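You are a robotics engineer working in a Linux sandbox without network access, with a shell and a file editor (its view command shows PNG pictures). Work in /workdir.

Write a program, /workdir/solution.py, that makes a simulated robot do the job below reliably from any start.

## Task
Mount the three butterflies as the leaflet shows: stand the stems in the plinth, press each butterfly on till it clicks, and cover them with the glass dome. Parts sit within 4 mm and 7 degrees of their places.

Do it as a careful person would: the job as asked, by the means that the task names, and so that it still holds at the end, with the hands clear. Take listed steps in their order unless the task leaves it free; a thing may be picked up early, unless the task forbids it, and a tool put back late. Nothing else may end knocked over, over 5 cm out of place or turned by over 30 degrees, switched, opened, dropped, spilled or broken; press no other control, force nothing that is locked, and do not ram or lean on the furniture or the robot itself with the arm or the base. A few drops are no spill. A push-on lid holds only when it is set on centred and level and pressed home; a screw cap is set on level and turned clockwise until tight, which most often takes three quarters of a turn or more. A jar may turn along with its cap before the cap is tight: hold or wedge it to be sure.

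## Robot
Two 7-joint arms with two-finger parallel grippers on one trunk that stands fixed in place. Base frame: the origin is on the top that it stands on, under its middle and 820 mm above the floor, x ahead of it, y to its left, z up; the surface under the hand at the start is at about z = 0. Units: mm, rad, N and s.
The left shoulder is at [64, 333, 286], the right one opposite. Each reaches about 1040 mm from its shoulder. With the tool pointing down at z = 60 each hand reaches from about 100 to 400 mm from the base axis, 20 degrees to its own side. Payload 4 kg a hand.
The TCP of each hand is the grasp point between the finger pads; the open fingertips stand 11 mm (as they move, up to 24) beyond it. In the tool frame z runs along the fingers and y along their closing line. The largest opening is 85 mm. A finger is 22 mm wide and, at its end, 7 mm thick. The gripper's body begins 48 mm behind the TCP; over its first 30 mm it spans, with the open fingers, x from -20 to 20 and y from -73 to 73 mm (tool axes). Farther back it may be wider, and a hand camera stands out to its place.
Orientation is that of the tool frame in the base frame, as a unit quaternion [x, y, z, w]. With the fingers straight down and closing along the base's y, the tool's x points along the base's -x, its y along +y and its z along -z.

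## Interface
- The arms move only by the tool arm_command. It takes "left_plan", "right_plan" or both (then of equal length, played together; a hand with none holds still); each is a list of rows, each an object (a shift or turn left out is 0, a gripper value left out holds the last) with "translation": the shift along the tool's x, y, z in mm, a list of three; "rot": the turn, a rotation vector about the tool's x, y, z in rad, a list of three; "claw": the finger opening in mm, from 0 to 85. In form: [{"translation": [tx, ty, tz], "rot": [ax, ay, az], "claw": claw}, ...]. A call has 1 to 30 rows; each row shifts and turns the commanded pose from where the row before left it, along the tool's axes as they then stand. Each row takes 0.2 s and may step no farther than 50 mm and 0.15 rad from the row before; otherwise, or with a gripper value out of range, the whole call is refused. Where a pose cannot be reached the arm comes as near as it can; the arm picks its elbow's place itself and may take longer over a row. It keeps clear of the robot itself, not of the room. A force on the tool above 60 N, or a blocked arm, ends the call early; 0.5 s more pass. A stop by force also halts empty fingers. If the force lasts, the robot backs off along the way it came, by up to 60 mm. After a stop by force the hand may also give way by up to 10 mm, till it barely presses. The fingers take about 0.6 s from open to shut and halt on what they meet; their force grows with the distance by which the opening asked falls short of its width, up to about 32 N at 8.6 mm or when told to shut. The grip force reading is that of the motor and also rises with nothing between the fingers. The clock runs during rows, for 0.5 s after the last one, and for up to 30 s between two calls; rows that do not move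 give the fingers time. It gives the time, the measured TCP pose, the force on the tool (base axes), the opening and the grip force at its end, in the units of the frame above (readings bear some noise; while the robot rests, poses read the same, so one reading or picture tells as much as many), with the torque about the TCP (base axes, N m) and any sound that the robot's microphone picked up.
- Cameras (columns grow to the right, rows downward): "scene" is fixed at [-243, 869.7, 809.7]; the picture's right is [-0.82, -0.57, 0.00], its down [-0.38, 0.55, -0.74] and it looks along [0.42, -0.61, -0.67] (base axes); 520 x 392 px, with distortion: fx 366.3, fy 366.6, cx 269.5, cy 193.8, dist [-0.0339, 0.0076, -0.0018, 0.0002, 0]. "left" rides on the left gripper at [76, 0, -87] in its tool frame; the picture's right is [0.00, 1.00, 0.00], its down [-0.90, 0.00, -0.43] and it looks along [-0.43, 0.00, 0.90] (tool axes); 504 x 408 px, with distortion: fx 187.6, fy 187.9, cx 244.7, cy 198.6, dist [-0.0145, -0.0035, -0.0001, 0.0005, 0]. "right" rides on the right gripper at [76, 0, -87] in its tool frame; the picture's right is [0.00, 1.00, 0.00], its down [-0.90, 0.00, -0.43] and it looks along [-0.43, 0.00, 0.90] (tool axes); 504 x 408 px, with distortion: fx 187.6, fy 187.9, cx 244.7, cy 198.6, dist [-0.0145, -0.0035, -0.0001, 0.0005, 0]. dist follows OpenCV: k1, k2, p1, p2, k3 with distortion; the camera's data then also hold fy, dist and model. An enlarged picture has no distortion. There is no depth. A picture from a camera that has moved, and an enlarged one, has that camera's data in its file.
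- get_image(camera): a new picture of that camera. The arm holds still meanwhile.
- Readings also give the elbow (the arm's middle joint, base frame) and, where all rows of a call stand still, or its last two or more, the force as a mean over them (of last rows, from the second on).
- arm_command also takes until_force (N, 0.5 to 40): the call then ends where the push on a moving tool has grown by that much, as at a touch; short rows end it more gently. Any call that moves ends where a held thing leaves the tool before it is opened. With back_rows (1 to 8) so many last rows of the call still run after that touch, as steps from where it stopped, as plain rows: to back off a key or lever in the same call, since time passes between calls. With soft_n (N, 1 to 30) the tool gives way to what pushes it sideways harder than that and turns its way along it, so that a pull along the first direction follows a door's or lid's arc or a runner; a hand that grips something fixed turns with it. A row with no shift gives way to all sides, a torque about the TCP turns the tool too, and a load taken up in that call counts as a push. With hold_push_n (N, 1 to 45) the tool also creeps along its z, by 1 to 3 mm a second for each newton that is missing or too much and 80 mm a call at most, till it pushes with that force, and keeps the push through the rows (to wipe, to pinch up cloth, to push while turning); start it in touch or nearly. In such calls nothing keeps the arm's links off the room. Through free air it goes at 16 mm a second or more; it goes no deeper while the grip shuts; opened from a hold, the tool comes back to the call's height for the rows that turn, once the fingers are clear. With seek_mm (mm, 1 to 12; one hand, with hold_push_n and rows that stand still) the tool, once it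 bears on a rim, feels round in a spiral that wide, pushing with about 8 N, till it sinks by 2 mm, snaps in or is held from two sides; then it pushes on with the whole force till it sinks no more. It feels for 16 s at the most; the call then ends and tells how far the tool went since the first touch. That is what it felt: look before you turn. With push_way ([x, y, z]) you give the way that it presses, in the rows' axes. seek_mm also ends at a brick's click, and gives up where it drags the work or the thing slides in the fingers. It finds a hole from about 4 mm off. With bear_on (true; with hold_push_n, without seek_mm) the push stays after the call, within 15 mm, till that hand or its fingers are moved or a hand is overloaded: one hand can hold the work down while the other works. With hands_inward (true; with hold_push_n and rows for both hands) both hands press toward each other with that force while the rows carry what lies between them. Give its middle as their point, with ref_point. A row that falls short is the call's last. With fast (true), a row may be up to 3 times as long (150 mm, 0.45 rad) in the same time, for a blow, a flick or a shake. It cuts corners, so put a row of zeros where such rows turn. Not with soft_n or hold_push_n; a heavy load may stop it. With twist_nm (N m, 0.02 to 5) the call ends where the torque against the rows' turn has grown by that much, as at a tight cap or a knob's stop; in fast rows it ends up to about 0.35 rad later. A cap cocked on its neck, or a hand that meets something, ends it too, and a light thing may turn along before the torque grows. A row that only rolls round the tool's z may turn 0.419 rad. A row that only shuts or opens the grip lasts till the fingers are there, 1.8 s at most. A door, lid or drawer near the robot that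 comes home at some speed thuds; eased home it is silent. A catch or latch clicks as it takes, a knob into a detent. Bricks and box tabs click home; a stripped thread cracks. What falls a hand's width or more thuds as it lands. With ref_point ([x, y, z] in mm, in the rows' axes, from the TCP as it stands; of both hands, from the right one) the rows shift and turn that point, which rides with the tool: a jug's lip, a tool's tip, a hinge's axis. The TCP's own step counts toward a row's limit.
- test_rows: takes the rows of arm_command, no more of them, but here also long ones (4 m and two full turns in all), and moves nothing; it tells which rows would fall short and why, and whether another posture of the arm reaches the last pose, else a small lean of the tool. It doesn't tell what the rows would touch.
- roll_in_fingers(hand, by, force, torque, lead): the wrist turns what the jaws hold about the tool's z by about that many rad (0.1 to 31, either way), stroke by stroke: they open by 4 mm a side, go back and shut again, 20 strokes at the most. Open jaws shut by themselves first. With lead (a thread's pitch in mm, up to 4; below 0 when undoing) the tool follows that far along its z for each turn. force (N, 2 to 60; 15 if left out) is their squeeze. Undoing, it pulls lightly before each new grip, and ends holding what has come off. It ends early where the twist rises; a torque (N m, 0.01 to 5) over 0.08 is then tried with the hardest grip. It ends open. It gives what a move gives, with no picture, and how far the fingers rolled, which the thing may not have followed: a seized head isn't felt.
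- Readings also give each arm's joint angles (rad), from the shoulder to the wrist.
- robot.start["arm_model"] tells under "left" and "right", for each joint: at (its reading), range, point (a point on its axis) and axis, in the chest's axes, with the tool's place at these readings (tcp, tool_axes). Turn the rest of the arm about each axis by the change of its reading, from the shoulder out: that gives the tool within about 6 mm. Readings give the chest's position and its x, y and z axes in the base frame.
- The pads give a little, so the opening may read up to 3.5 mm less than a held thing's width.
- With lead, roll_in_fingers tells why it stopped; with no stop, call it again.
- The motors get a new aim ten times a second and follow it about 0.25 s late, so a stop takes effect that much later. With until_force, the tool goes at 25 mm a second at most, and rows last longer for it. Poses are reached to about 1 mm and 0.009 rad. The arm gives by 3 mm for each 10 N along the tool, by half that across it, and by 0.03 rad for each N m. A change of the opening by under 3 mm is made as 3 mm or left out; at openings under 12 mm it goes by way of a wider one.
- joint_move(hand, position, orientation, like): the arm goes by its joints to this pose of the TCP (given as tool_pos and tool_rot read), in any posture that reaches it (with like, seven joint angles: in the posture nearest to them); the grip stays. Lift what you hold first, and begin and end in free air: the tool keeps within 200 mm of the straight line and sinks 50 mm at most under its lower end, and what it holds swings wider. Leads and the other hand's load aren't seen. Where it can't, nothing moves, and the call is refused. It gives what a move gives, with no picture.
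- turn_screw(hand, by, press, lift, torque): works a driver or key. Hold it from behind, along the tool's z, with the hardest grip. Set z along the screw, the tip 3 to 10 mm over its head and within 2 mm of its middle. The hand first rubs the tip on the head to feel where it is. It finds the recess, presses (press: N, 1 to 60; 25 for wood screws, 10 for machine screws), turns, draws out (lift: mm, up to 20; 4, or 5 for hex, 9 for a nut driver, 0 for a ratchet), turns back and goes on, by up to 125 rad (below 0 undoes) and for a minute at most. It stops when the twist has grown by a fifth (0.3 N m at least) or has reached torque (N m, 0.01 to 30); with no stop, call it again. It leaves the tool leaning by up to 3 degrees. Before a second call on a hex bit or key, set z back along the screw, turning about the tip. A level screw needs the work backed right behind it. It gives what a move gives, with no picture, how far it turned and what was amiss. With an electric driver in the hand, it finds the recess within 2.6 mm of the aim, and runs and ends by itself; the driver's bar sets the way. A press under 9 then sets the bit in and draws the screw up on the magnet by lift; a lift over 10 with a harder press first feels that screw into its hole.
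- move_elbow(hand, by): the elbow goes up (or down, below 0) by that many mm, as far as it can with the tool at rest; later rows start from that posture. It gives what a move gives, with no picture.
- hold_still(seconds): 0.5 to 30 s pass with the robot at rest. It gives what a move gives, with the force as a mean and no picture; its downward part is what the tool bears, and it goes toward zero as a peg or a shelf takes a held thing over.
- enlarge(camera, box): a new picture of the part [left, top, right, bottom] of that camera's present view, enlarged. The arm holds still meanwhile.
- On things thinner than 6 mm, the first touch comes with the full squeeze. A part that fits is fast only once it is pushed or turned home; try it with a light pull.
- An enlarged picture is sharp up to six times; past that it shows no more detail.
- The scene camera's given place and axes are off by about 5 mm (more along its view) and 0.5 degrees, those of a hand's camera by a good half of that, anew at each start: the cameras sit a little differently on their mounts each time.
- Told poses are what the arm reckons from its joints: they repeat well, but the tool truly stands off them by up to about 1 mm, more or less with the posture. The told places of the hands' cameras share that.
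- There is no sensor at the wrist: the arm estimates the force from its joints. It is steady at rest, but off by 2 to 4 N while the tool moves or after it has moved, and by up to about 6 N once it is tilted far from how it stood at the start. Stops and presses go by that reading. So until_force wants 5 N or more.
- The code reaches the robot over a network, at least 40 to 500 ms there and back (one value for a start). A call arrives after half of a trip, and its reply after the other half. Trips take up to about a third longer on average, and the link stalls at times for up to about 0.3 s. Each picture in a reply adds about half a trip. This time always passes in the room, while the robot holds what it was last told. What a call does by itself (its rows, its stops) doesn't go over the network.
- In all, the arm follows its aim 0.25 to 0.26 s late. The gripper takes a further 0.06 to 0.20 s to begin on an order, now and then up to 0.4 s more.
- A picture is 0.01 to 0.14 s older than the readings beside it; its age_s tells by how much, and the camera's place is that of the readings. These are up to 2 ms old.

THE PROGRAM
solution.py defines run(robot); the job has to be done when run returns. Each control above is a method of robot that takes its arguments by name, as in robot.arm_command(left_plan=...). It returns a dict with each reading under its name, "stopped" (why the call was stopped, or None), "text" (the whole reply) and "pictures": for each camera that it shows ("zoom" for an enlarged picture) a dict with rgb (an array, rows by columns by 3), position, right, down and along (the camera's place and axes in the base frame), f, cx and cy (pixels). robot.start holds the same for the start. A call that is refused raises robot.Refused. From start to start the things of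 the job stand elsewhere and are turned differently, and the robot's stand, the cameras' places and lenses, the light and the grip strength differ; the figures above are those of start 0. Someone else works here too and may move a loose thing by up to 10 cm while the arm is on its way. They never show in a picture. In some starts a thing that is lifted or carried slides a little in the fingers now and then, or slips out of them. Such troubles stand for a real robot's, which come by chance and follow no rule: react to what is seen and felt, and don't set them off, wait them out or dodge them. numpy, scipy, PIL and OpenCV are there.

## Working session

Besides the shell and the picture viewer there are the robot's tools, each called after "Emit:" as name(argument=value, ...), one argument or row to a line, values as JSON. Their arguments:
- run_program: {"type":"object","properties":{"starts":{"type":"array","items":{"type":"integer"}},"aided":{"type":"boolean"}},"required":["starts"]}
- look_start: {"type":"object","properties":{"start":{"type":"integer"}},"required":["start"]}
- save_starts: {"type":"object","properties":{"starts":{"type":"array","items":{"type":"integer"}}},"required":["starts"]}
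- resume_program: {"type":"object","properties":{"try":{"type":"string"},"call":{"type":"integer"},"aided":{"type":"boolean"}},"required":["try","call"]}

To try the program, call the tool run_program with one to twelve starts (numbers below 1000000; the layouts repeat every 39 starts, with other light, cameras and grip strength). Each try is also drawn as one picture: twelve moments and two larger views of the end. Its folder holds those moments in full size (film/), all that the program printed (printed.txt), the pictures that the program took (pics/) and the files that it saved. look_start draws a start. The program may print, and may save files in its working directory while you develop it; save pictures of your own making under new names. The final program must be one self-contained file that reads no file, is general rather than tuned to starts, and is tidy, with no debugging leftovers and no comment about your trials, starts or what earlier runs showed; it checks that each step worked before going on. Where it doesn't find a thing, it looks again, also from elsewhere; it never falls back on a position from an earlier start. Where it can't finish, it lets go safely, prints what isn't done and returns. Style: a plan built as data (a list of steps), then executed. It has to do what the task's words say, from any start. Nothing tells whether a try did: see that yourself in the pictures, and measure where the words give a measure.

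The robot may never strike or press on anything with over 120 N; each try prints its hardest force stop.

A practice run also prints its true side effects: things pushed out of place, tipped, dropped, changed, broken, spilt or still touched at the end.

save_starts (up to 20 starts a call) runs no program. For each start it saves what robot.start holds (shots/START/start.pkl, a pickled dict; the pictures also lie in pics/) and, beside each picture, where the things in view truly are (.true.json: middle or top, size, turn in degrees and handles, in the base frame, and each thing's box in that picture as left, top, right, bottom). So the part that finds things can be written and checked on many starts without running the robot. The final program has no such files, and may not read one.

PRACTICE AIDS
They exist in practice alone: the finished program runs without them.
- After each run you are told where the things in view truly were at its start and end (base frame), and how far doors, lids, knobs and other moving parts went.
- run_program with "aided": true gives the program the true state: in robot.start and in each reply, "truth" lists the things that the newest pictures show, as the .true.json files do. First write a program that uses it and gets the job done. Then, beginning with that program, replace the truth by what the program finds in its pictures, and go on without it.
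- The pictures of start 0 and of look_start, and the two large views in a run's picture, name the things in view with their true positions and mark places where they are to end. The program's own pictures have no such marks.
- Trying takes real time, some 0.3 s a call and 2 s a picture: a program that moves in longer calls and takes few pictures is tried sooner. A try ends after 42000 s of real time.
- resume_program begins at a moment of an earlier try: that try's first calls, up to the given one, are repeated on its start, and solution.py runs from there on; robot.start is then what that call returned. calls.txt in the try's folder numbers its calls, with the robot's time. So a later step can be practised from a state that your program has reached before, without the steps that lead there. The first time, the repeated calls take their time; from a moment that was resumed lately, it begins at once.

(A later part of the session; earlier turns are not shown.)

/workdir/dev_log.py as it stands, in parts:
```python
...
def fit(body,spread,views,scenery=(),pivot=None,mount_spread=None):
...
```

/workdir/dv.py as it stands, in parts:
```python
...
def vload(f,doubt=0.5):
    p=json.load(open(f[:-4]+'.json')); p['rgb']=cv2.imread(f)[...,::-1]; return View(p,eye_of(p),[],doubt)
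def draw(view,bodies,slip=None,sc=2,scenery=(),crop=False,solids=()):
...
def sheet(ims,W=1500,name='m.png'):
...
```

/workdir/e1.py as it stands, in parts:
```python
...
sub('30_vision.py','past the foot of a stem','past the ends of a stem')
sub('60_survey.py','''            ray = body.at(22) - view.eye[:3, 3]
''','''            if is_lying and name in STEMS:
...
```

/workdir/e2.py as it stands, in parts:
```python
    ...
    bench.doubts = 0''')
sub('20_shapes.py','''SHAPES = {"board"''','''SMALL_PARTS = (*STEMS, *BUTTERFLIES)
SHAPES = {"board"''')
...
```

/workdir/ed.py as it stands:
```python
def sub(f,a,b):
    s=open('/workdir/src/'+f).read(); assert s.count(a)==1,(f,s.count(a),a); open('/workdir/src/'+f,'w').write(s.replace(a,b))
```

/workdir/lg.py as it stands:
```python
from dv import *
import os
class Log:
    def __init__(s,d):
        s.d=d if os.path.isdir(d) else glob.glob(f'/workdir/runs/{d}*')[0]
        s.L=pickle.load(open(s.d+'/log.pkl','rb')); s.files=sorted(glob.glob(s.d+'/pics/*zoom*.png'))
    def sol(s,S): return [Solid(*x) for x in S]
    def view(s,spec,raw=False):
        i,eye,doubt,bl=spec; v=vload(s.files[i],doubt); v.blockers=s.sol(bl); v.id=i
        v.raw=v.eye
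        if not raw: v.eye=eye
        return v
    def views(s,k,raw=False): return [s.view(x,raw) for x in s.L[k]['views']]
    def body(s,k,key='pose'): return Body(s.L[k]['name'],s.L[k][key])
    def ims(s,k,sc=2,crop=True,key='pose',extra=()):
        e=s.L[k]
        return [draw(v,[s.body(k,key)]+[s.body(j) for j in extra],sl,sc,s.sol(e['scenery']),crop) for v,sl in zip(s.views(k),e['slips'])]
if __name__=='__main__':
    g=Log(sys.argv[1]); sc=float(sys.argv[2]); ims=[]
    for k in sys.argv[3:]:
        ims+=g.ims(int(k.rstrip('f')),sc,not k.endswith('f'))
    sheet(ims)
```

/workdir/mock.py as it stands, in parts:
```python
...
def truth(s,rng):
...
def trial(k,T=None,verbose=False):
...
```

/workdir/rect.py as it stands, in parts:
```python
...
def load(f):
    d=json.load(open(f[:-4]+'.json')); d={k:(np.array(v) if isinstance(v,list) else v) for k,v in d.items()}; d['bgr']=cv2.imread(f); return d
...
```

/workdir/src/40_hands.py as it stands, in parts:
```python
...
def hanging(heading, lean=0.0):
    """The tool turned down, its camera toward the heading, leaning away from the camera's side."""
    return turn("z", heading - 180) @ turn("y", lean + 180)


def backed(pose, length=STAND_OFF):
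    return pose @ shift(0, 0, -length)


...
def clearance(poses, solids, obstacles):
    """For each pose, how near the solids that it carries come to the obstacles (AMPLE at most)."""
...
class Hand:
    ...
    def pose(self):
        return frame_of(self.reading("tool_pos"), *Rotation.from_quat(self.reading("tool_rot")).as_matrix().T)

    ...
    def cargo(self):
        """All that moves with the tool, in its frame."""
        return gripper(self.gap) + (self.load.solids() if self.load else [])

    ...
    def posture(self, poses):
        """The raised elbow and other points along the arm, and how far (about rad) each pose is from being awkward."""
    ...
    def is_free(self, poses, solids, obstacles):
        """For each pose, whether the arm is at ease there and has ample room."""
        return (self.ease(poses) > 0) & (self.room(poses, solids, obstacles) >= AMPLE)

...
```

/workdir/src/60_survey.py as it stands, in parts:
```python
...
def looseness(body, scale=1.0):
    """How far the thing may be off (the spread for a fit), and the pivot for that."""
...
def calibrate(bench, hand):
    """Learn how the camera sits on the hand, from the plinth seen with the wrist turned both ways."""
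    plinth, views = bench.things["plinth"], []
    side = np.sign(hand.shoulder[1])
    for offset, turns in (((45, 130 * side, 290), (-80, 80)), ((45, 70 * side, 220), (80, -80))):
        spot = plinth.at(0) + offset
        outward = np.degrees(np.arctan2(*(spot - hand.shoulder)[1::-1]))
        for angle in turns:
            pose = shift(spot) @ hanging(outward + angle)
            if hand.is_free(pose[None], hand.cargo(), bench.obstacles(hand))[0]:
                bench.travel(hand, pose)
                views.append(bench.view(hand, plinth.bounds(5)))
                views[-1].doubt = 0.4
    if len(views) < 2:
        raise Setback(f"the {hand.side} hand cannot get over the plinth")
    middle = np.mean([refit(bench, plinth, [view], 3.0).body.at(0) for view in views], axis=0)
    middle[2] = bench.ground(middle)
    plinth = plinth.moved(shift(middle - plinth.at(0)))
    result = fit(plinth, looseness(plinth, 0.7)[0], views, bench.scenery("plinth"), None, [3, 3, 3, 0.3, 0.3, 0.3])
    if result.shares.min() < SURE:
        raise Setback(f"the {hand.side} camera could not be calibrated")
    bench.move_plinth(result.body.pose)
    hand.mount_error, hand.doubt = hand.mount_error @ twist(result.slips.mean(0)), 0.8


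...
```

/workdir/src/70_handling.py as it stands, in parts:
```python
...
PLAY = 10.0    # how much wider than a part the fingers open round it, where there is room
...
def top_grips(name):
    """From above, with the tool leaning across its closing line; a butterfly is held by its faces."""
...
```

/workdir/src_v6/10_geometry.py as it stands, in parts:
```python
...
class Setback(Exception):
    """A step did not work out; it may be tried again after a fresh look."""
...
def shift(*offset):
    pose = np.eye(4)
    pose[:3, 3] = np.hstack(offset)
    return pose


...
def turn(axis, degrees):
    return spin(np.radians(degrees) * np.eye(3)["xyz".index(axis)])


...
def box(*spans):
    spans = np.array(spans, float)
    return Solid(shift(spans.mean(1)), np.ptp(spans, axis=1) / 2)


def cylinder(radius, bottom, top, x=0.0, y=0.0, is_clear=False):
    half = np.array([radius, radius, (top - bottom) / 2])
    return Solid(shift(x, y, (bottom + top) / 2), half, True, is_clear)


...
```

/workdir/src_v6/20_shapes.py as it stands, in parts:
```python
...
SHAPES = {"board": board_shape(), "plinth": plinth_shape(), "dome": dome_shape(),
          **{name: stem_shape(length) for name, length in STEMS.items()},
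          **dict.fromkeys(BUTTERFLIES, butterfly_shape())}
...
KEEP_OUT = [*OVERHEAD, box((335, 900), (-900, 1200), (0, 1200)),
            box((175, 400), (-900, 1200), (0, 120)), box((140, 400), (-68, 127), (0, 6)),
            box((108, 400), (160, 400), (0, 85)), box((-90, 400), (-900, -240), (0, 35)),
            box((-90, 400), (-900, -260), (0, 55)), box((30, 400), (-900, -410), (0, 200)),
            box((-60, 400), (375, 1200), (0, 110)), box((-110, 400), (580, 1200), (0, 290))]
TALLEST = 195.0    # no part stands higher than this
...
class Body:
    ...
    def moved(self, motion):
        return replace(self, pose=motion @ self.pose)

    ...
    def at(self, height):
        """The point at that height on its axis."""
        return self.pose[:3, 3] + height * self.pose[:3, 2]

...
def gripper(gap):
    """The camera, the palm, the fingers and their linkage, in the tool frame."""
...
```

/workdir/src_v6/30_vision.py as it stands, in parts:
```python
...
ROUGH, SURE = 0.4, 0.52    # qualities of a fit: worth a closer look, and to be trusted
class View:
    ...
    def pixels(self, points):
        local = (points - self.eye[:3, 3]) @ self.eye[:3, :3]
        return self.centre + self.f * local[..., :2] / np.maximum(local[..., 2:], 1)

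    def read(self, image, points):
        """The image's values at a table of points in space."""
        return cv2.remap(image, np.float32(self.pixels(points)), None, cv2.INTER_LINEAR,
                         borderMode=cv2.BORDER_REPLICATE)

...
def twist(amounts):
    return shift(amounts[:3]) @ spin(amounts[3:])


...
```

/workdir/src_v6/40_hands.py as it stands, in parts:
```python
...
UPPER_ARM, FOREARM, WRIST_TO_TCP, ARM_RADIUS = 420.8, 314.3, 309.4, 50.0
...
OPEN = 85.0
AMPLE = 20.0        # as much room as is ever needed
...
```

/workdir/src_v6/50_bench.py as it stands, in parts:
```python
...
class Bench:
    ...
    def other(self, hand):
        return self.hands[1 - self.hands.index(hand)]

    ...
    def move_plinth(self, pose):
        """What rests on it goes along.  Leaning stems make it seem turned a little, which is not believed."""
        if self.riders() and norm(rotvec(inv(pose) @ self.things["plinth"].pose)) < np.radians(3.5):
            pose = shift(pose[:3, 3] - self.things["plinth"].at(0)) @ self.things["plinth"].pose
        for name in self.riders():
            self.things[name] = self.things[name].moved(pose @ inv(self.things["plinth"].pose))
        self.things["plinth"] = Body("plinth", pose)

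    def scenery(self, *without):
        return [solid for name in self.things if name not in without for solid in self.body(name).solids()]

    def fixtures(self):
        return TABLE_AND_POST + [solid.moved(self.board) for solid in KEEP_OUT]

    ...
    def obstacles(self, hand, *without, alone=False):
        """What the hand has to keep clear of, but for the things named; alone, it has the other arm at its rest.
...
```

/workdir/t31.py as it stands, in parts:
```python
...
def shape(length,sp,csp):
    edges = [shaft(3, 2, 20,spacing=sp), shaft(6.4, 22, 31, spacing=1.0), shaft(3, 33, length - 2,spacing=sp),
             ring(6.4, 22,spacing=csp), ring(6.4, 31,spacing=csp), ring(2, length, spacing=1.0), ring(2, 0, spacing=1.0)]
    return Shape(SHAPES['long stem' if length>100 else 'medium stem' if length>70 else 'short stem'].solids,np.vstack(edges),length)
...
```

```bash
cd /workdir; cat > t57.py <<'EOF'
from lg import *
rng=np.random.default_rng(1); bad={3:0,5:0}; n=0
for d in sorted(glob.glob('runs/034_*')):
    g=Log(d)
    for k,e in enumerate(g.L):
        if e['tag'][0]=='calibrate' and e['mount']:
            b=g.body(k,'pose0'); b=b.moved(shift(0,0,8-b.at(0)[2])); sc=g.sol(e['scenery']); V=g.views(k)
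            T=fit(b,e['spread'],V,sc,None,e['mount']); true=[v.eye@twist(T.slips.mean(0)) for v in V]
            for rep in range(2):
                err=rng.normal(size=6)*np.r_[3.5,3.5,0,np.radians([.3]*3)]; err[2]=(13,-13)[rep]
                for v,t in zip(V,true): v.eye=t@twist(err)
                p=b.moved(shift(*rng.normal(size=2)*3,0))
                mid=np.mean([fit(p,looseness(p,3.)[0],[v],sc).body.at(0) for v in V],0); mid[2]=8
                p=p.moved(shift(mid-p.at(0))); n+=1
                for s in (3,5):
                    F=fit(p,e['spread'],V,sc,None,[3,3,s,.3,.3,.3]); r=np.abs(F.slips.mean(0)[:3]+err[:3]).max()
                    if r>1 or F.shares.min()<.8: bad[s]+=1; print(d[-3:],s,err[:3],F.shares,F.slips.mean(0)[:3]+err[:3],mid-T.body.at(0))
print(n,bad)
EOF
time python3 t57.py
```

```text
157 3 [ -9.49  -6.61 -13.  ] [0.37 0.89 0.94 0.39] [-4.87 -3.11 -3.88] [ 0.1   4.56 -0.09]
157 5 [ -9.49  -6.61 -13.  ] [0.37 0.88 0.94 0.39] [-4.82 -3.27 -3.88] [ 0.1   4.56 -0.09]
163 3 [  5.33  -5.34 -13.  ] [0.14 0.53 0.52 0.12] [ 3.55 -4.58 -8.95] [-1.43  0.18 -0.01]
163 5 [  5.33  -5.34 -13.  ] [0.12 0.52 0.52 0.12] [ 2.02 -3.51 -9.46] [-1.43  0.18 -0.01]
165 3 [ -3.7   -3.15 -13.  ] [0.38 0.47 0.47 0.38] [ 0.8  -2.73 -8.22] [-0.43  3.41  0.01]
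173 3 [-8.6  10.85 13.  ] [0.12 0.9  0.96 0.12] [-5.4   5.14  2.33] [-5.03 -3.74  0.02]
173 5 [-8.6  10.85 13.  ] [0.12 0.9  0.95 0.1 ] [-4.62  4.31  1.6 ] [-5.03 -3.74  0.02]
178 3 [ -2.21  -2.83 -13.  ] [0.39 0.88 0.92 0.4 ] [-3.93 -4.04 -4.62] [-0.69  5.04  0.02]
48 {3: 5, 5: 3}
real	1m41.785s
user	2m56.785s
sys	0m8.266s
```

```bash
cd /workdir; python3 - <<'EOF'
from ed import sub
sub('60_survey.py','''    result = fit(plinth, looseness(plinth, 0.7)[0], views, bench.scenery("plinth"), None, [3, 3, 3, 0.3, 0.3, 0.3])
    if result.shares.min() < SURE:
        raise Setback(f"the {hand.side} camera could not be calibrated")
    bench.move_plinth(result.body.pose)
    hand.mount_error, hand.doubt = hand.mount_error @ twist(result.slips.mean(0)), 0.8
''','''    error = hand.mount_error
    for _ in range(3):
        result = fit(plinth, looseness(plinth, 0.7)[0], views, bench.scenery("plinth"), None, [3, 3, 5, 0.3, 0.3, 0.3])
        error = error @ twist(result.slips.mean(0))
        if result.shares.min() > SURE + 0.2:
            break
        for view in views:
            view.eye = view.eye @ twist(result.slips.mean(0))
    if result.shares.min() < SURE:
        raise Setback(f"the {hand.side} camera could not be calibrated")
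    bench.move_plinth(result.body.pose)
    hand.mount_error, hand.doubt = error, 0.8
''')
s=open('t57.py').read()
s=s.replace("""for s in (3,5):
                    F=fit(p,e['spread'],V,sc,None,[3,3,s,.3,.3,.3]); r=np.abs(F.slips.mean(0)[:3]+err[:3]).max()""","""for s in (5,):
                    for it in range(3):
                        F=fit(p,e['spread'],V,sc,None,[3,3,s,.3,.3,.3])
                        if F.shares.min()>SURE+.2: break
                        for v in V: v.eye=v.eye@twist(F.slips.mean(0))
                        err=err+F.slips.mean(0)
                    r=np.abs(F.slips.mean(0)[:3]+err[:3]).max()""")
open('t57.py','w').write(s)
EOF
grep -n "^SURE\|SURE," src/30_vision.py | head -3; python3 t57.py
```

```text
163 5 [ 2.02 -3.51 -9.46] [0.93 0.89 0.94 0.93] [-1.01 -0.23 -0.08] [-1.43  0.18 -0.01]
173 5 [-1.99  5.64  2.55] [0.13 0.9  0.96 0.15] [-0.43  6.18  2.95] [-5.03 -3.74  0.02]
48 {3: 0, 5: 2}
```

```bash
cd /workdir; cat > t58.py <<'EOF'
from dv import *
d='runs/035_start236'
F=sorted(glob.glob(d+'/pics/*zoom*.png'),key=lambda f:int(f.split('/')[-1].split('_')[0]))
ims=[];seen=[]
for f in F[-110:]:
    p=json.load(open(f[:-4]+'.json')); v=vload(f); uv=v.pixels(np.array([[434,-105,5.]]))[0]
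    key=(tuple(np.round(np.array(p['position'])/30)),p['f']<250)
    if 40<uv[0]<v.rgb.shape[1]-40 and 20<uv[1]<v.rgb.shape[0]-20 and p['position'][1]>-250 and p['f']<900 and key not in seen:
        seen.append(key); print(f,np.round(p['position']),p['f'])
        im=draw(v,[],None,2.5,solids=[s.moved(shift(275,-250,0)) for s in KEEP_OUT[4:7]]); c=(uv*2.5).astype(int); r=int(p['f']*1.1)
        im=np.pad(im,((r,r),(r,r),(0,0)))[c[1]:c[1]+2*r,c[0]:c[0]+2*r]; ims.append(cv2.resize(im,(480,480)))
sheet(ims[:6])
EOF
python3 t58.py
```

```text
runs/035_start236/pics/738_zoom.png [235. -41. 399.] 365.2
runs/035_start236/pics/765_zoom.png [236. -41. 400.] 167.5
```

View /workdir/m.png

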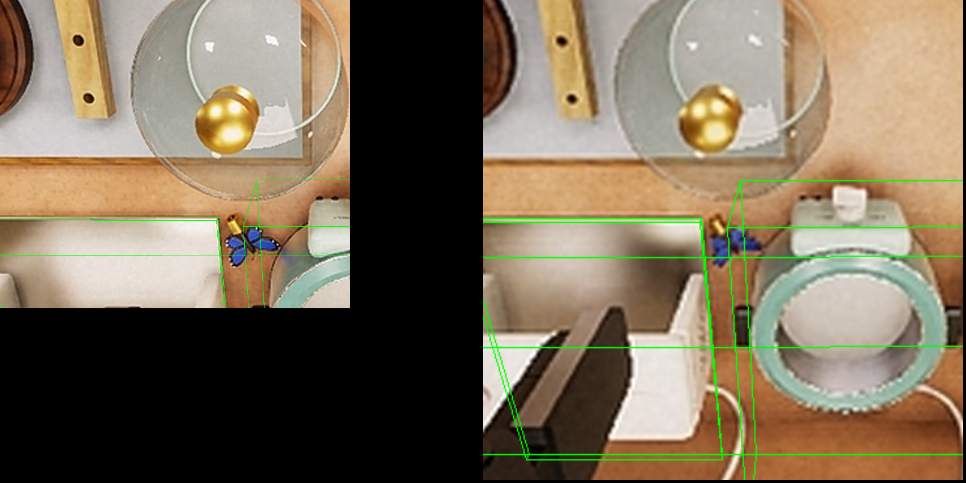

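```bash
cd /workdir; cat > t59.py <<'EOF'
from mock import *
from collections import defaultdict
D=defaultdict(list)
for k in range(39):
    b=truth(k,None)['board'].at(0)
    for c in ('scene','left','right'):
        for t in json.load(open(f'shots/{k}/pics/000_{c}.true.json'))['things']:
            if 'centre' in t and 'size' in t and not any(w in t['name'] for w in('butterfly','stem','dome')):
                p=np.array(t['centre'])-b
                if p[2]<150 and p[0]<300 and -480<p[1]<520: D[t['name']].append([*p,*t['size'],t.get('yaw',0)])
for n,v in D.items(): v=np.array(v,float); print(n,len(v),np.median(v,0),'ptp',np.ptp(v,axis=0).max())
EOF
python3 t59.py
```

```text
rechargeable cell 3 [  66. -281.    8.   17.   50.   17.  -70.] ptp 0.0
wax warmer 18 [200. 240.  38. 172. 158.  75. -90.] ptp 0.0
lavender oil bottle 24 [  80. -465.   67.   44.   44.  133.  -90.] ptp 0.0
oil diffuser 6 [ 212. -450.   45.  123.  129.   90.  -90.] ptp 0.0
battery charger 6 [ 203. -290.   14.   75.  100.   28.  -90.] ptp 0.0
nail lamp 3 [210.  30.  53. 190. 140. 105. -90.] ptp 0.0
```

```bash
cd /workdir; python3 - <<'EOF'
from ed import sub
sub('20_shapes.py','''            box((108, 400), (160, 400), (0, 85)), box((-90, 400), (-900, -240), (0, 35)),
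''','''            cylinder(77, 0, 85, 204, 240), box((104, 400), (190, 290), (0, 70)), box((135, 400), (290, 400), (0, 85)),
            box((-90, 400), (-900, -240), (0, 35)),
''')
sub('20_shapes.py','''            box((-90, 400), (-900, -240), (0, 35)),
            box((-90, 400), (-900, -260), (0, 55)), box((30, 400), (-900, -410), (0, 200)),
            box((-60, 400), (375, 1200), (0, 110)), box((-110, 400), (580, 1200), (0, 290))]''','''            box((-90, 400), (-900, -240), (0, 35)), box((-90, 400), (-900, -260), (0, 55)),
            box((30, 400), (-900, -410), (0, 200)), box((-60, 400), (375, 1200), (0, 110)),
            box((-110, 400), (580, 1200), (0, 290))]''')
EOF
cat > t58.py <<'EOF'
from dv import *
d='runs/035_start236'
F=sorted(glob.glob(d+'/pics/*zoom*.png'),key=lambda f:int(f.split('/')[-1].split('_')[0]))
ims=[];seen=[]
for f in F[-110:]:
    p=json.load(open(f[:-4]+'.json')); v=vload(f); uv=v.pixels(np.array([[420,-10,30.]]))[0]
    key=(tuple(np.round(np.array(p['position'])/30)))
    if 10<uv[0]<v.rgb.shape[1]-10 and 10<uv[1]<v.rgb.shape[0]-10 and p['position'][1]>-350 and p['f']<250 and key not in seen:
        seen.append(key); print(f,np.round(p['position']),p['f'])
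        im=draw(v,[],None,4,solids=[s.moved(shift(275,-250,0)) for s in KEEP_OUT[5:9]]); c=(uv*4).astype(int); r=int(p['f']*1.9)
        im=np.pad(im,((r,r),(r,r),(0,0)))[c[1]:c[1]+2*r,c[0]:c[0]+2*r]; ims.append(cv2.resize(im,(490,490)))
sheet(ims[:3])
EOF
python3 t58.py
```

```text
runs/035_start236/pics/765_zoom.png [236. -41. 400.] 167.5
```

View /workdir/m.png

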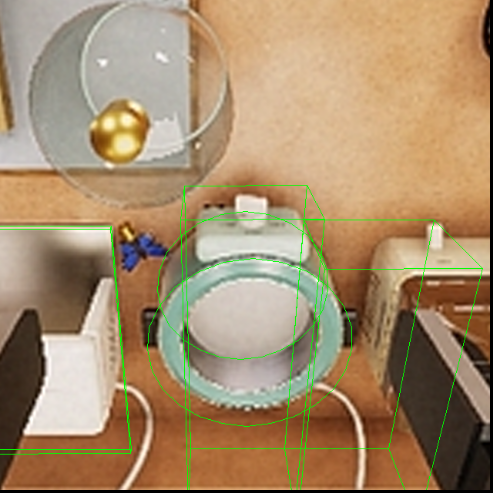

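```bash
cd /workdir; python3 - <<'EOF'
from ed import sub
sub('20_shapes.py','box((135, 400), (290, 400), (0, 85))','box((125, 400), (335, 400), (0, 110))')
EOF
cat > t60.py <<'EOF'
import mock
from mock import *
class Done(Exception): pass
def ho(bench,giver,worths):
    taker, name = bench.other(giver), giver.load.name
    grips, side = top_grips(name), np.sign(giver.shoulder[1])
    spots=list(product((200,250,300,350),(100,30,-40,-110,-180),(120,190,260)))
    att=np.array([turn("z", bearing) @ turn("x", -side * lean) @ hanging(heading) for bearing, lean, heading in product((-30, 0, 30), (30, 45, 60), range(0, 360, 30))])
    poses=np.array([shift(s)@a for s in spots for a in att])
    poses=poses[(giver.ease(poses)>.1)&(giver.ease(backed(poses)) > 0)]
    poses = poses[giver.is_free(poses, giver.cargo(), bench.obstacles(giver, alone=True))]
    choices=[]
    for (grip, worth), yaw in product(zip(grips.poses, worths), np.arange(0, 360, max(SHAPES[name].symmetry, 45))):
        link = giver.load.pose @ turn("z", yaw) @ grip
        room = clearance(np.array([backed(link, back) for back in (0, 25, 50)]), gripper(grips.opening), gripper(giver.gap) + gripper(giver.gap + PLAY)).min()
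        if room<=1: continue
        ease = np.min([giver.ease(poses), taker.ease(poses @ link), taker.ease(backed(poses @ link))], axis=0)
        apart = norm(giver.posture(poses)[0][:, None] - taker.posture(poses @ link)[0][:, :, None], axis=3).min((1, 2))
        fine = (ease > 0.1) & (apart > 2 * ARM_RADIUS + AMPLE)
        if fine.any(): fine[fine]=taker.is_free(poses[fine]@link, gripper(OPEN), bench.fixtures() + bench.scenery(name))
        choices += [(worth + 2 * min(room, 5) + 10 * spare, spare,tuple(pose[:3,3].round().astype(int))) for pose, spare in zip(poses[fine], ease[fine])]
    best={}
    for m,s,p in choices: best[p]=max(best.get(p,(-99,0)),(m,s))
    print(giver.side,'dome',bench.things['dome'].at(0))
    for x in (200,250,300,350): print(x,' | '.join(' '.join(f"{best[(x,y,z)][0]:3.0f}" if (x,y,z) in best else '  .' for y in (100,30,-40,-110,-180)) for z in (120,190,260)))
    raise Done
mock.hand_over=ho
traceback.print_exc=lambda:None
for k in sys.argv[1:]: trial(int(k))
EOF
(python3 t60.py 2 7 8 > o1.txt &); python3 t60.py 9 14 25 >o2.txt; sleep 15; cat o1.txt o2.txt | cut -c1-120 | grep -v long
```

```text
right dome [292. -83.   8.]
200   .   .   .   .   . |   .   .   .   .   . |   .   .   .  11   .
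250   .   .   .   .   . |   .   .   .   .   . |   .   .  11  11   .
300   .   .   .   .   . |   .   .   .   .   . |   .   7  13  11   .
350   .   .   .   .   . |   .   .   .   .   . |   .  13  14  14  15
right dome [359. -88.   8.]
200   .   .   7   .   . |  12  14  13  12  11 |  13  14  14  13  13
250   .   .   .   .   . |  15  14  14  13  12 |  13  15  16  15  14
300   .   .   .   .   . |  14  16   .   .  13 |  11  14  16  15  15
350   .   .   .   .   . |  14  15   .   .   . |  13  14  15  14  14
left dome [249. -26.  -3.]
200   .   .   .   .   . |   .   .   .   .  13 |  13  13  12  12  13
250   .   .   .   .   . |   .   .   .   8  11 |  15  15  14  13  13
300   .   .   .   .   . |   .   .   .  14  12 |  15  14  14  13  13
350   .   .   .   .   . |  14  13  14  14  10 |  15  15  15  15  15
right dome [298. -74.   8.]
200   .   .   .   .   . |   .   .  12  11   8 |  12  13  12  13  13
250   .   .   .   .   . |   9   .   .   .  13 |  11  13  14  15  14
300   .   .   .   .   . |  12  12   .   .   6 |  11  15  14  15  15
350   .   .   .   .   . |  14  14  13   .  13 |  13  15  14  15  16
left dome [ 239. -108.    8.]
200   .   .   .   .   . |  12  11   .   .   . |  15  14  14  13  13
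250   .   .   .   .   . |  15   .   .   .   . |  16  16  15  14  14
300   .   .   .   .   . |  16  13   .   .  15 |  16  16  16  15  15
350   .   .   .   6  13 |  17  17  16  15  16 |  16  16  16  16  16
left dome [ 200. -110.    8.]
200   .   .   .   .   . |  12   .   .   .  13 |  14  14  13  13  12
250   .   .   .   .   . |  14  12   .   .  14 |  15  15  14  13  13
300   .   .   .   .   . |  15  15  15  15  15 |  15  15  15  14  14
350   .  14  14  14  12 |  15  16  16  16  15 |  16  15  15  16  15
```

```bash
cd /workdir && ls && cat build.sh && wc -l src/* && cat src/70_handling.py
```

```text
__pycache__
build.sh
dev_collect0.py
dev_collect1.py
dev_drop.py
dev_log.py
dev_moved.py
dev_scatter.py
dev_steps.py
dev_survey.py
dev_wing.py
dev_x.py
dv.py
e1.py
e2.py
ed.py
err13.pkl
k.py
lg.py
lib0.py
m.png
m2.png
mock.py
mont.py
o1.txt
o2.txt
pics
rect.py
rep.py
runs
sh.sh
shots
sol_clean_a.py
sol_dev_backup.py
solution.py
src
src_v1
src_v2
src_v3
src_v4
src_v5
src_v6
start0
t1.py
t10.py
t11.py
t12.py
t13.py
t14.py
t15.py
t16.py
t17.py
t18.py
t19.py
t2.py
t20.py
t21.py
t22.py
t23.py
t24.py
t25.py
t26.py
t27.py
t28.py
t3.py
t30.py
t31.py
t32.py
t33.py
t34.py
t35.py
t36.py
t37.py
t38.py
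t39.py
t4.py
t40.py
t41.py
t42.py
t43.py
t44.py
t5.py
t50.py
t51.py
t52.py
t53.py
t54.py
t55.py
t56.py
t57.py
t58.py
t59.py
t6.py
t60.py
t7.py
t8.py
t9.py
tab.py
#!/bin/sh
# build.sh [dev]
cd /workdir
if [ "$1" = dev ]; then cat src/[1-8]*.py dev_log.py > solution.py; else cat src/[1-8]*.py > solution.py; fi
python3 -m py_compile solution.py && wc -l solution.py
  152 src/10_geometry.py
  167 src/20_shapes.py
   80 src/25_plan.py
  243 src/30_vision.py
  212 src/40_hands.py
  178 src/50_bench.py
  265 src/60_survey.py
  225 src/70_handling.py
  271 src/80_mounting.py
 1793 total


# ------------------------------------------------------------------------------------ handling

PLAY = 10.0    # how much wider than a part the fingers open round it, where there is room
PUSH = 36.0    # the fingers' stroke when they push a part clear


@dataclass
class Grips:
    """Ways to hold a part: the tool's poses in its frame, the drawback of each, and the fingers' gaps."""
    poses: np.ndarray
    costs: np.ndarray
    width: float
    opening: float
    least_room: float = 0.8    # below 0, the fingers may brush what is near


def top_grips(name):
    """From above, with the tool leaning across its closing line; a butterfly is held by its faces."""
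    leans = np.arange(-40, 41, 10)
    if name in STEMS:
        floor, width = max(34, STEMS[name] - 22), 6.0
    elif name in BUTTERFLIES:
        floor, width = 16, 4.8
    else:
        floor, width, leans = 156, 24.0, np.arange(-20, 21, 10)
    poses = [shift(0, 0, floor + 6 * np.tan(np.radians(abs(lean)))) @ hanging(90, lean)
             @ shift(0, 0, -fingertip(width)) for lean in leans]
    return Grips(np.array(poses), (leans / 20) ** 2, width, width + PLAY)


def grips_across(width, rolls, ways):
    """Grips across the axis.  A way gives the height on the axis, the tool's pitch toward the part's top,
    the spot on the fingertips' edge that goes there, how far that spot passes the axis, and a cost."""
    poses, costs = [], []
    for (height, pitch, spot, depth, cost), roll, flip in product(ways, rolls, (0, 180)):
        poses.append(shift(0, 0, height) @ turn("z", roll) @ shift(depth, 0, 0) @ turn("y", 90 + pitch)
                     @ shift(spot, 0, -fingertip(width)) @ turn("z", flip))
        costs.append(cost + np.hypot(roll, pitch) / 15)
    return Grips(np.array(poses), np.array(costs), width, width + 6.5, -2.5)


def side_grips(name):
    """For a part that lies: across a stem's collar or shaft, a butterfly's socket, or the tips of its wings.

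    A square grip leaves the top free for the other hand; one with a finger's corner only serves to move it.
    """
    middle, spot, rolls = (26.5, 8, [0]) if name in STEMS else (6, 5.5, range(-24, 25, 8))
    square = [(middle, pitch, spot, 3.6, 0) for pitch in range(-25, 6, 5)]
    corner = [(middle - 2 * (pitch < 0), pitch, 9 * np.sign(pitch), 3, 10) for pitch in (-40, -32, -25, 10, 20, 30, 40)]
    families = [grips_across(12.6, rolls, square + corner)]
    if name in BUTTERFLIES:
        ways = [(41, pitch, spot, depth, 18 - 2 * depth) for pitch in range(-40, 41, 5) for depth in (2, 3, 4.5)
                for spot in (-8, 0, 8)]
        return families + [grips_across(45.8, (-8, -4, 0, 4, 8), ways)]
    ways = [(height, pitch, 10 * np.sign(pitch), 1.5, 6 + 4 * (height > middle))
            for height, pitch in product((9, *range(43, int(STEMS[name]), 12)), (-30, -15, 0, 15, 30))]
    return families + [grips_across(6.0, [0], ways)]


def present_grip(hand):
    return Grips(inv(hand.load.pose)[None], np.zeros(1), hand.gap, hand.gap + PLAY)


def reach(bench, hand, place, grips, lift, *without):
    """For each grip, the best tool pose that has the part at that place, and its merit (-inf for none).

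    Once a step has failed, chance has a share in the merits, so that it is tried in other ways.
    """
    yaws = np.array([turn("z", yaw) for yaw in np.arange(0, 360, place.shape.symmetry)])
    poses = (place.pose @ yaws @ grips.poses[:, None]).reshape(-1, 4, 4)
    solids = gripper(grips.opening)
    obstacles = bench.obstacles(hand, place.name, *without, alone=True)
    merits, free = np.zeros(len(poses)), poses[:, 2, 2] < -0.6
    for test, most, weight in ((poses, 8, 1.0), (backed(poses, 20), AMPLE, 0.3), (backed(poses), AMPLE, 0.1),
                               (shift(lift * UP) @ poses, AMPLE, 0.1)):
        free &= hand.ease(test) > 0
        room = np.zeros(len(poses))
        if free.any():
            room[free] = np.minimum(hand.room(test[free], solids, obstacles), most)
        free &= room > grips.least_room
        merits += weight * room - 10 * np.maximum(0.8 - room, 0)
    merits[~free] = -np.inf
    merits += 6 * np.minimum(hand.ease(poses), 0.5) + 0.5 * poses[:, :3, 0] @ hand.pose[:3, 0]
    merits += np.random.default_rng(bench.retries).normal(0, min(bench.retries, 3), len(merits))
    merits = merits.reshape(len(grips.poses), -1) - grips.costs[:, None]
    return merits.max(1), poses.reshape(*merits.shape, 4, 4)[np.arange(len(merits)), merits.argmax(1)]


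def take(bench, hand, body, pose, grips):
    """Go near the tool pose, look where the part now is, and shut the fingers on it."""
    grip = inv(body.pose) @ pose
    hand.grip(grips.opening)
    bench.travel(hand, backed(pose))
    views = close_ups(bench, body)
    views[bench.hands.index(hand)].doubt = 0.3
    spread, pivot = looseness(body, 1.3)
    if not bench.holder(body.name) and tilt(body.pose) < 30:
        spread[2] = 0.4
    result = fit(body, spread, views, bench.scenery(body.name), pivot)
    if result.quality < SURE - 0.05:
        raise Setback(f"the {body.name} is not where it was")
    pose = result.body.pose @ grip
    hand.move(backed(pose, 35), 10.0)
    if hand.move(pose, 4.0, until_force=10):
        if hand.off(pose) > 4:
            raise Setback(f"the fingers met something on their way to the {body.name}")
        hand.move(backed(hand.pose, 1.0), 1.0)
    else:
        hand.home_in(pose, 1.2)
    hand.grip(0)
    if not -3.5 < hand.gap - grips.width < 3:
        hand.grip(grips.opening)
        raise Setback(f"the fingers did not get hold of the {body.name}")
    giver, hand.load = bench.holder(body.name), Body(body.name, inv(grip))
    if giver:
        let_go(bench, giver)


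def let_go(bench, hand):
    bench.things[hand.load.name], hand.load = hand.held, None
    hand.grip(min(hand.gap + PLAY + 0.5, OPEN))
    hand.move(backed(hand.pose), 10.0)


def push_strokes(bench, hand, body, way):
    """Tool poses from which shut fingers could push a lying part along the way, and the room on each stroke."""
    knob = body.at(26.5 if body.name in STEMS else 6)
    poses = np.array([shift(knob - 24 * way - 2 * UP) @ hanging(heading, lean) @ shift(0, 0, -fingertip(0))
                      for heading, lean in product(range(0, 360, 30), (-15, 0, 15))])
    obstacles = bench.obstacles(hand, body.name, alone=True)
    descent = [backed(poses, back) for back in (0, 20, STAND_OFF)]
    stroke = [shift(share * PUSH * way) @ poses for share in (0.25, 0.5, 0.75, 1)]
    rooms = [np.where(hand.ease(test) > 0.1, hand.room(test, gripper(0), obstacles), 0) for test in descent + stroke]
    return poses, np.min(rooms + [clearance(test, gripper(0), body.solids()) for test in descent], axis=0)


def nudge(bench, body, rate):
    """Push a lying part with shut fingers to the place nearby that rates best; tells whether there was a way."""
    others, choices = bench.fixtures() + bench.scenery(body.name), []
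    for bearing in range(0, 360, 30):
        way = turn("z", bearing)[:3, 0]
        track = np.array([shift(length * way + 3 * UP) @ body.pose for length in range(0, 26, 5)])
        gaps = clearance(track, body.shape.solids, others)
        for hand in bench.hands if gaps.min() > min(gaps[0], 1) - 2 else ():
            poses, rooms = push_strokes(bench, hand, body, way)
            if rooms.max() > 0.8:
                merit = max(rate(body.moved(shift(25 * way))), -20) + min(rooms.max(), 3)
                choices.append((merit, hand, poses[rooms.argmax()], way))
    if choices:
        _, hand, pose, way = max(choices, key=lambda choice: choice[0])
        bench.stand_by(bench.other(hand))
        hand.grip(0)
        bench.travel(hand, backed(pose))
        if not hand.move(pose, 4.0, until_force=8):
            hand.move(shift(PUSH * way) @ pose, 3.0, until_force=7)
            hand.move(shift(-4 * way) @ hand.pose, 4.0)
        hand.move(backed(hand.pose), 10.0)
    return bool(choices)


def hand_over(bench, giver, worths):
    """Pass a part that is held from the side to the other hand, if that can be done.

    worths rates the top grips of that hand.
    """
    taker, name = bench.other(giver), giver.load.name
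    grips, side = top_grips(name), np.sign(giver.shoulder[1])
    poses = np.array([shift(x, y, 260) @ turn("z", bearing) @ turn("x", -side * lean) @ hanging(heading)
                      for x, y, bearing, lean, heading
                      in product((330, 400), (0, -100), (-30, 0, 30), (30, 45, 60), range(0, 360, 30))])
    poses = poses[giver.is_free(poses, giver.cargo(), bench.obstacles(giver, alone=True))]
    poses = poses[giver.ease(backed(poses)) > 0]
    choices = []
    for (grip, worth), yaw in product(zip(grips.poses, worths), np.arange(0, 360, max(SHAPES[name].symmetry, 45))):
        link = giver.load.pose @ turn("z", yaw) @ grip
        room = clearance(np.array([backed(link, back) for back in (0, 25, 50)]), gripper(grips.opening),
                         gripper(giver.gap) + gripper(giver.gap + PLAY)).min()
        ease = np.min([giver.ease(poses), taker.ease(poses @ link), taker.ease(backed(poses @ link))], axis=0)
        apart = norm(giver.posture(poses)[0][:, None] - taker.posture(poses @ link)[0][:, :, None], axis=3).min((1, 2))
        fine = (room > 1) & (ease > 0.1) & (apart > 2 * ARM_RADIUS + AMPLE)
        choices += [(worth + 2 * min(room, 5) + 10 * spare, pose, link) for pose, spare in zip(poses[fine], ease[fine])]
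    bench.stand_by(taker)
    obstacles = bench.fixtures() + bench.scenery(name)
    for _, pose, link in sorted(choices, key=lambda choice: -choice[0])[:50]:
        if taker.is_free((pose @ link)[None], gripper(OPEN), obstacles)[0] and bench.route(giver, pose):
            bench.travel(giver, pose)
            take(bench, taker, giver.held, giver.pose @ link, grips)
            return True
    return False


def free_places(bench, name):
    """Level places to put the part down, the roomiest ones near the plinth first.

    It stands there, or else it lies; at last it lies a little higher, for fingers that reach past it.
    """
    others = [bench.body(other).at(0) for other in bench.things if other not in (name, "board")]
    points = carry(bench.board, np.array(list(product(range(-140, 71, 35), range(-175, 316, 35), [0]))))
    points = sorted(points, key=lambda point: norm(point - bench.things["plinth"].at(0)) / 5
                    - min(150, *(norm(point - other) for other in others)))
    size = 56 if name == "dome" else 25
    spots = [shift(*point[:2], bench.ground(point) + 3) for point in points
             if len({bench.ground(point + size * way) for way in np.vstack([np.eye(3), -np.eye(3)])}) == 1]
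    upright = [turn("z", heading) for heading in np.arange(0, SHAPES[name].symmetry, 45)]
    lying = [[turn("z", heading) @ shift(-15, 0, height) @ turn("y", 95) for heading in range(0, 360, 45)]
             for height in (8, 17) if name != "dome"]
    places = np.array([spot @ stance for stances in (upright, *lying) for spot, stance in product(spots, stances)])
    room = clearance(shift(15 * UP) @ places, SHAPES[name].solids, bench.fixtures() + bench.scenery(name))
    return [Body(name, place) for place in places[room > 14]]


def put_down(bench, hand, is_handy=lambda place: True):
    """Put the load down on a free place, one that is handy if there is any."""
    bench.stand_by(bench.other(hand))
    places = free_places(bench, hand.load.name)
    tries = ((place, *reach(bench, hand, place, present_grip(hand), 30)) for place in places)
    options = list(islice(((place, pose) for place, (merit,), (pose,) in tries if merit > -np.inf), 40))
    for test, (place, pose) in product((is_handy, lambda place: True), options):
        if test(place) and bench.route(hand, shift(25 * UP) @ pose):
            bench.travel(hand, shift(25 * UP) @ pose)
            hand.move(shift(-9 * UP) @ pose, 2.0, until_force=7)
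            return let_go(bench, hand)
    raise Setback(f"there is no place to put the {hand.load.name} down")
```

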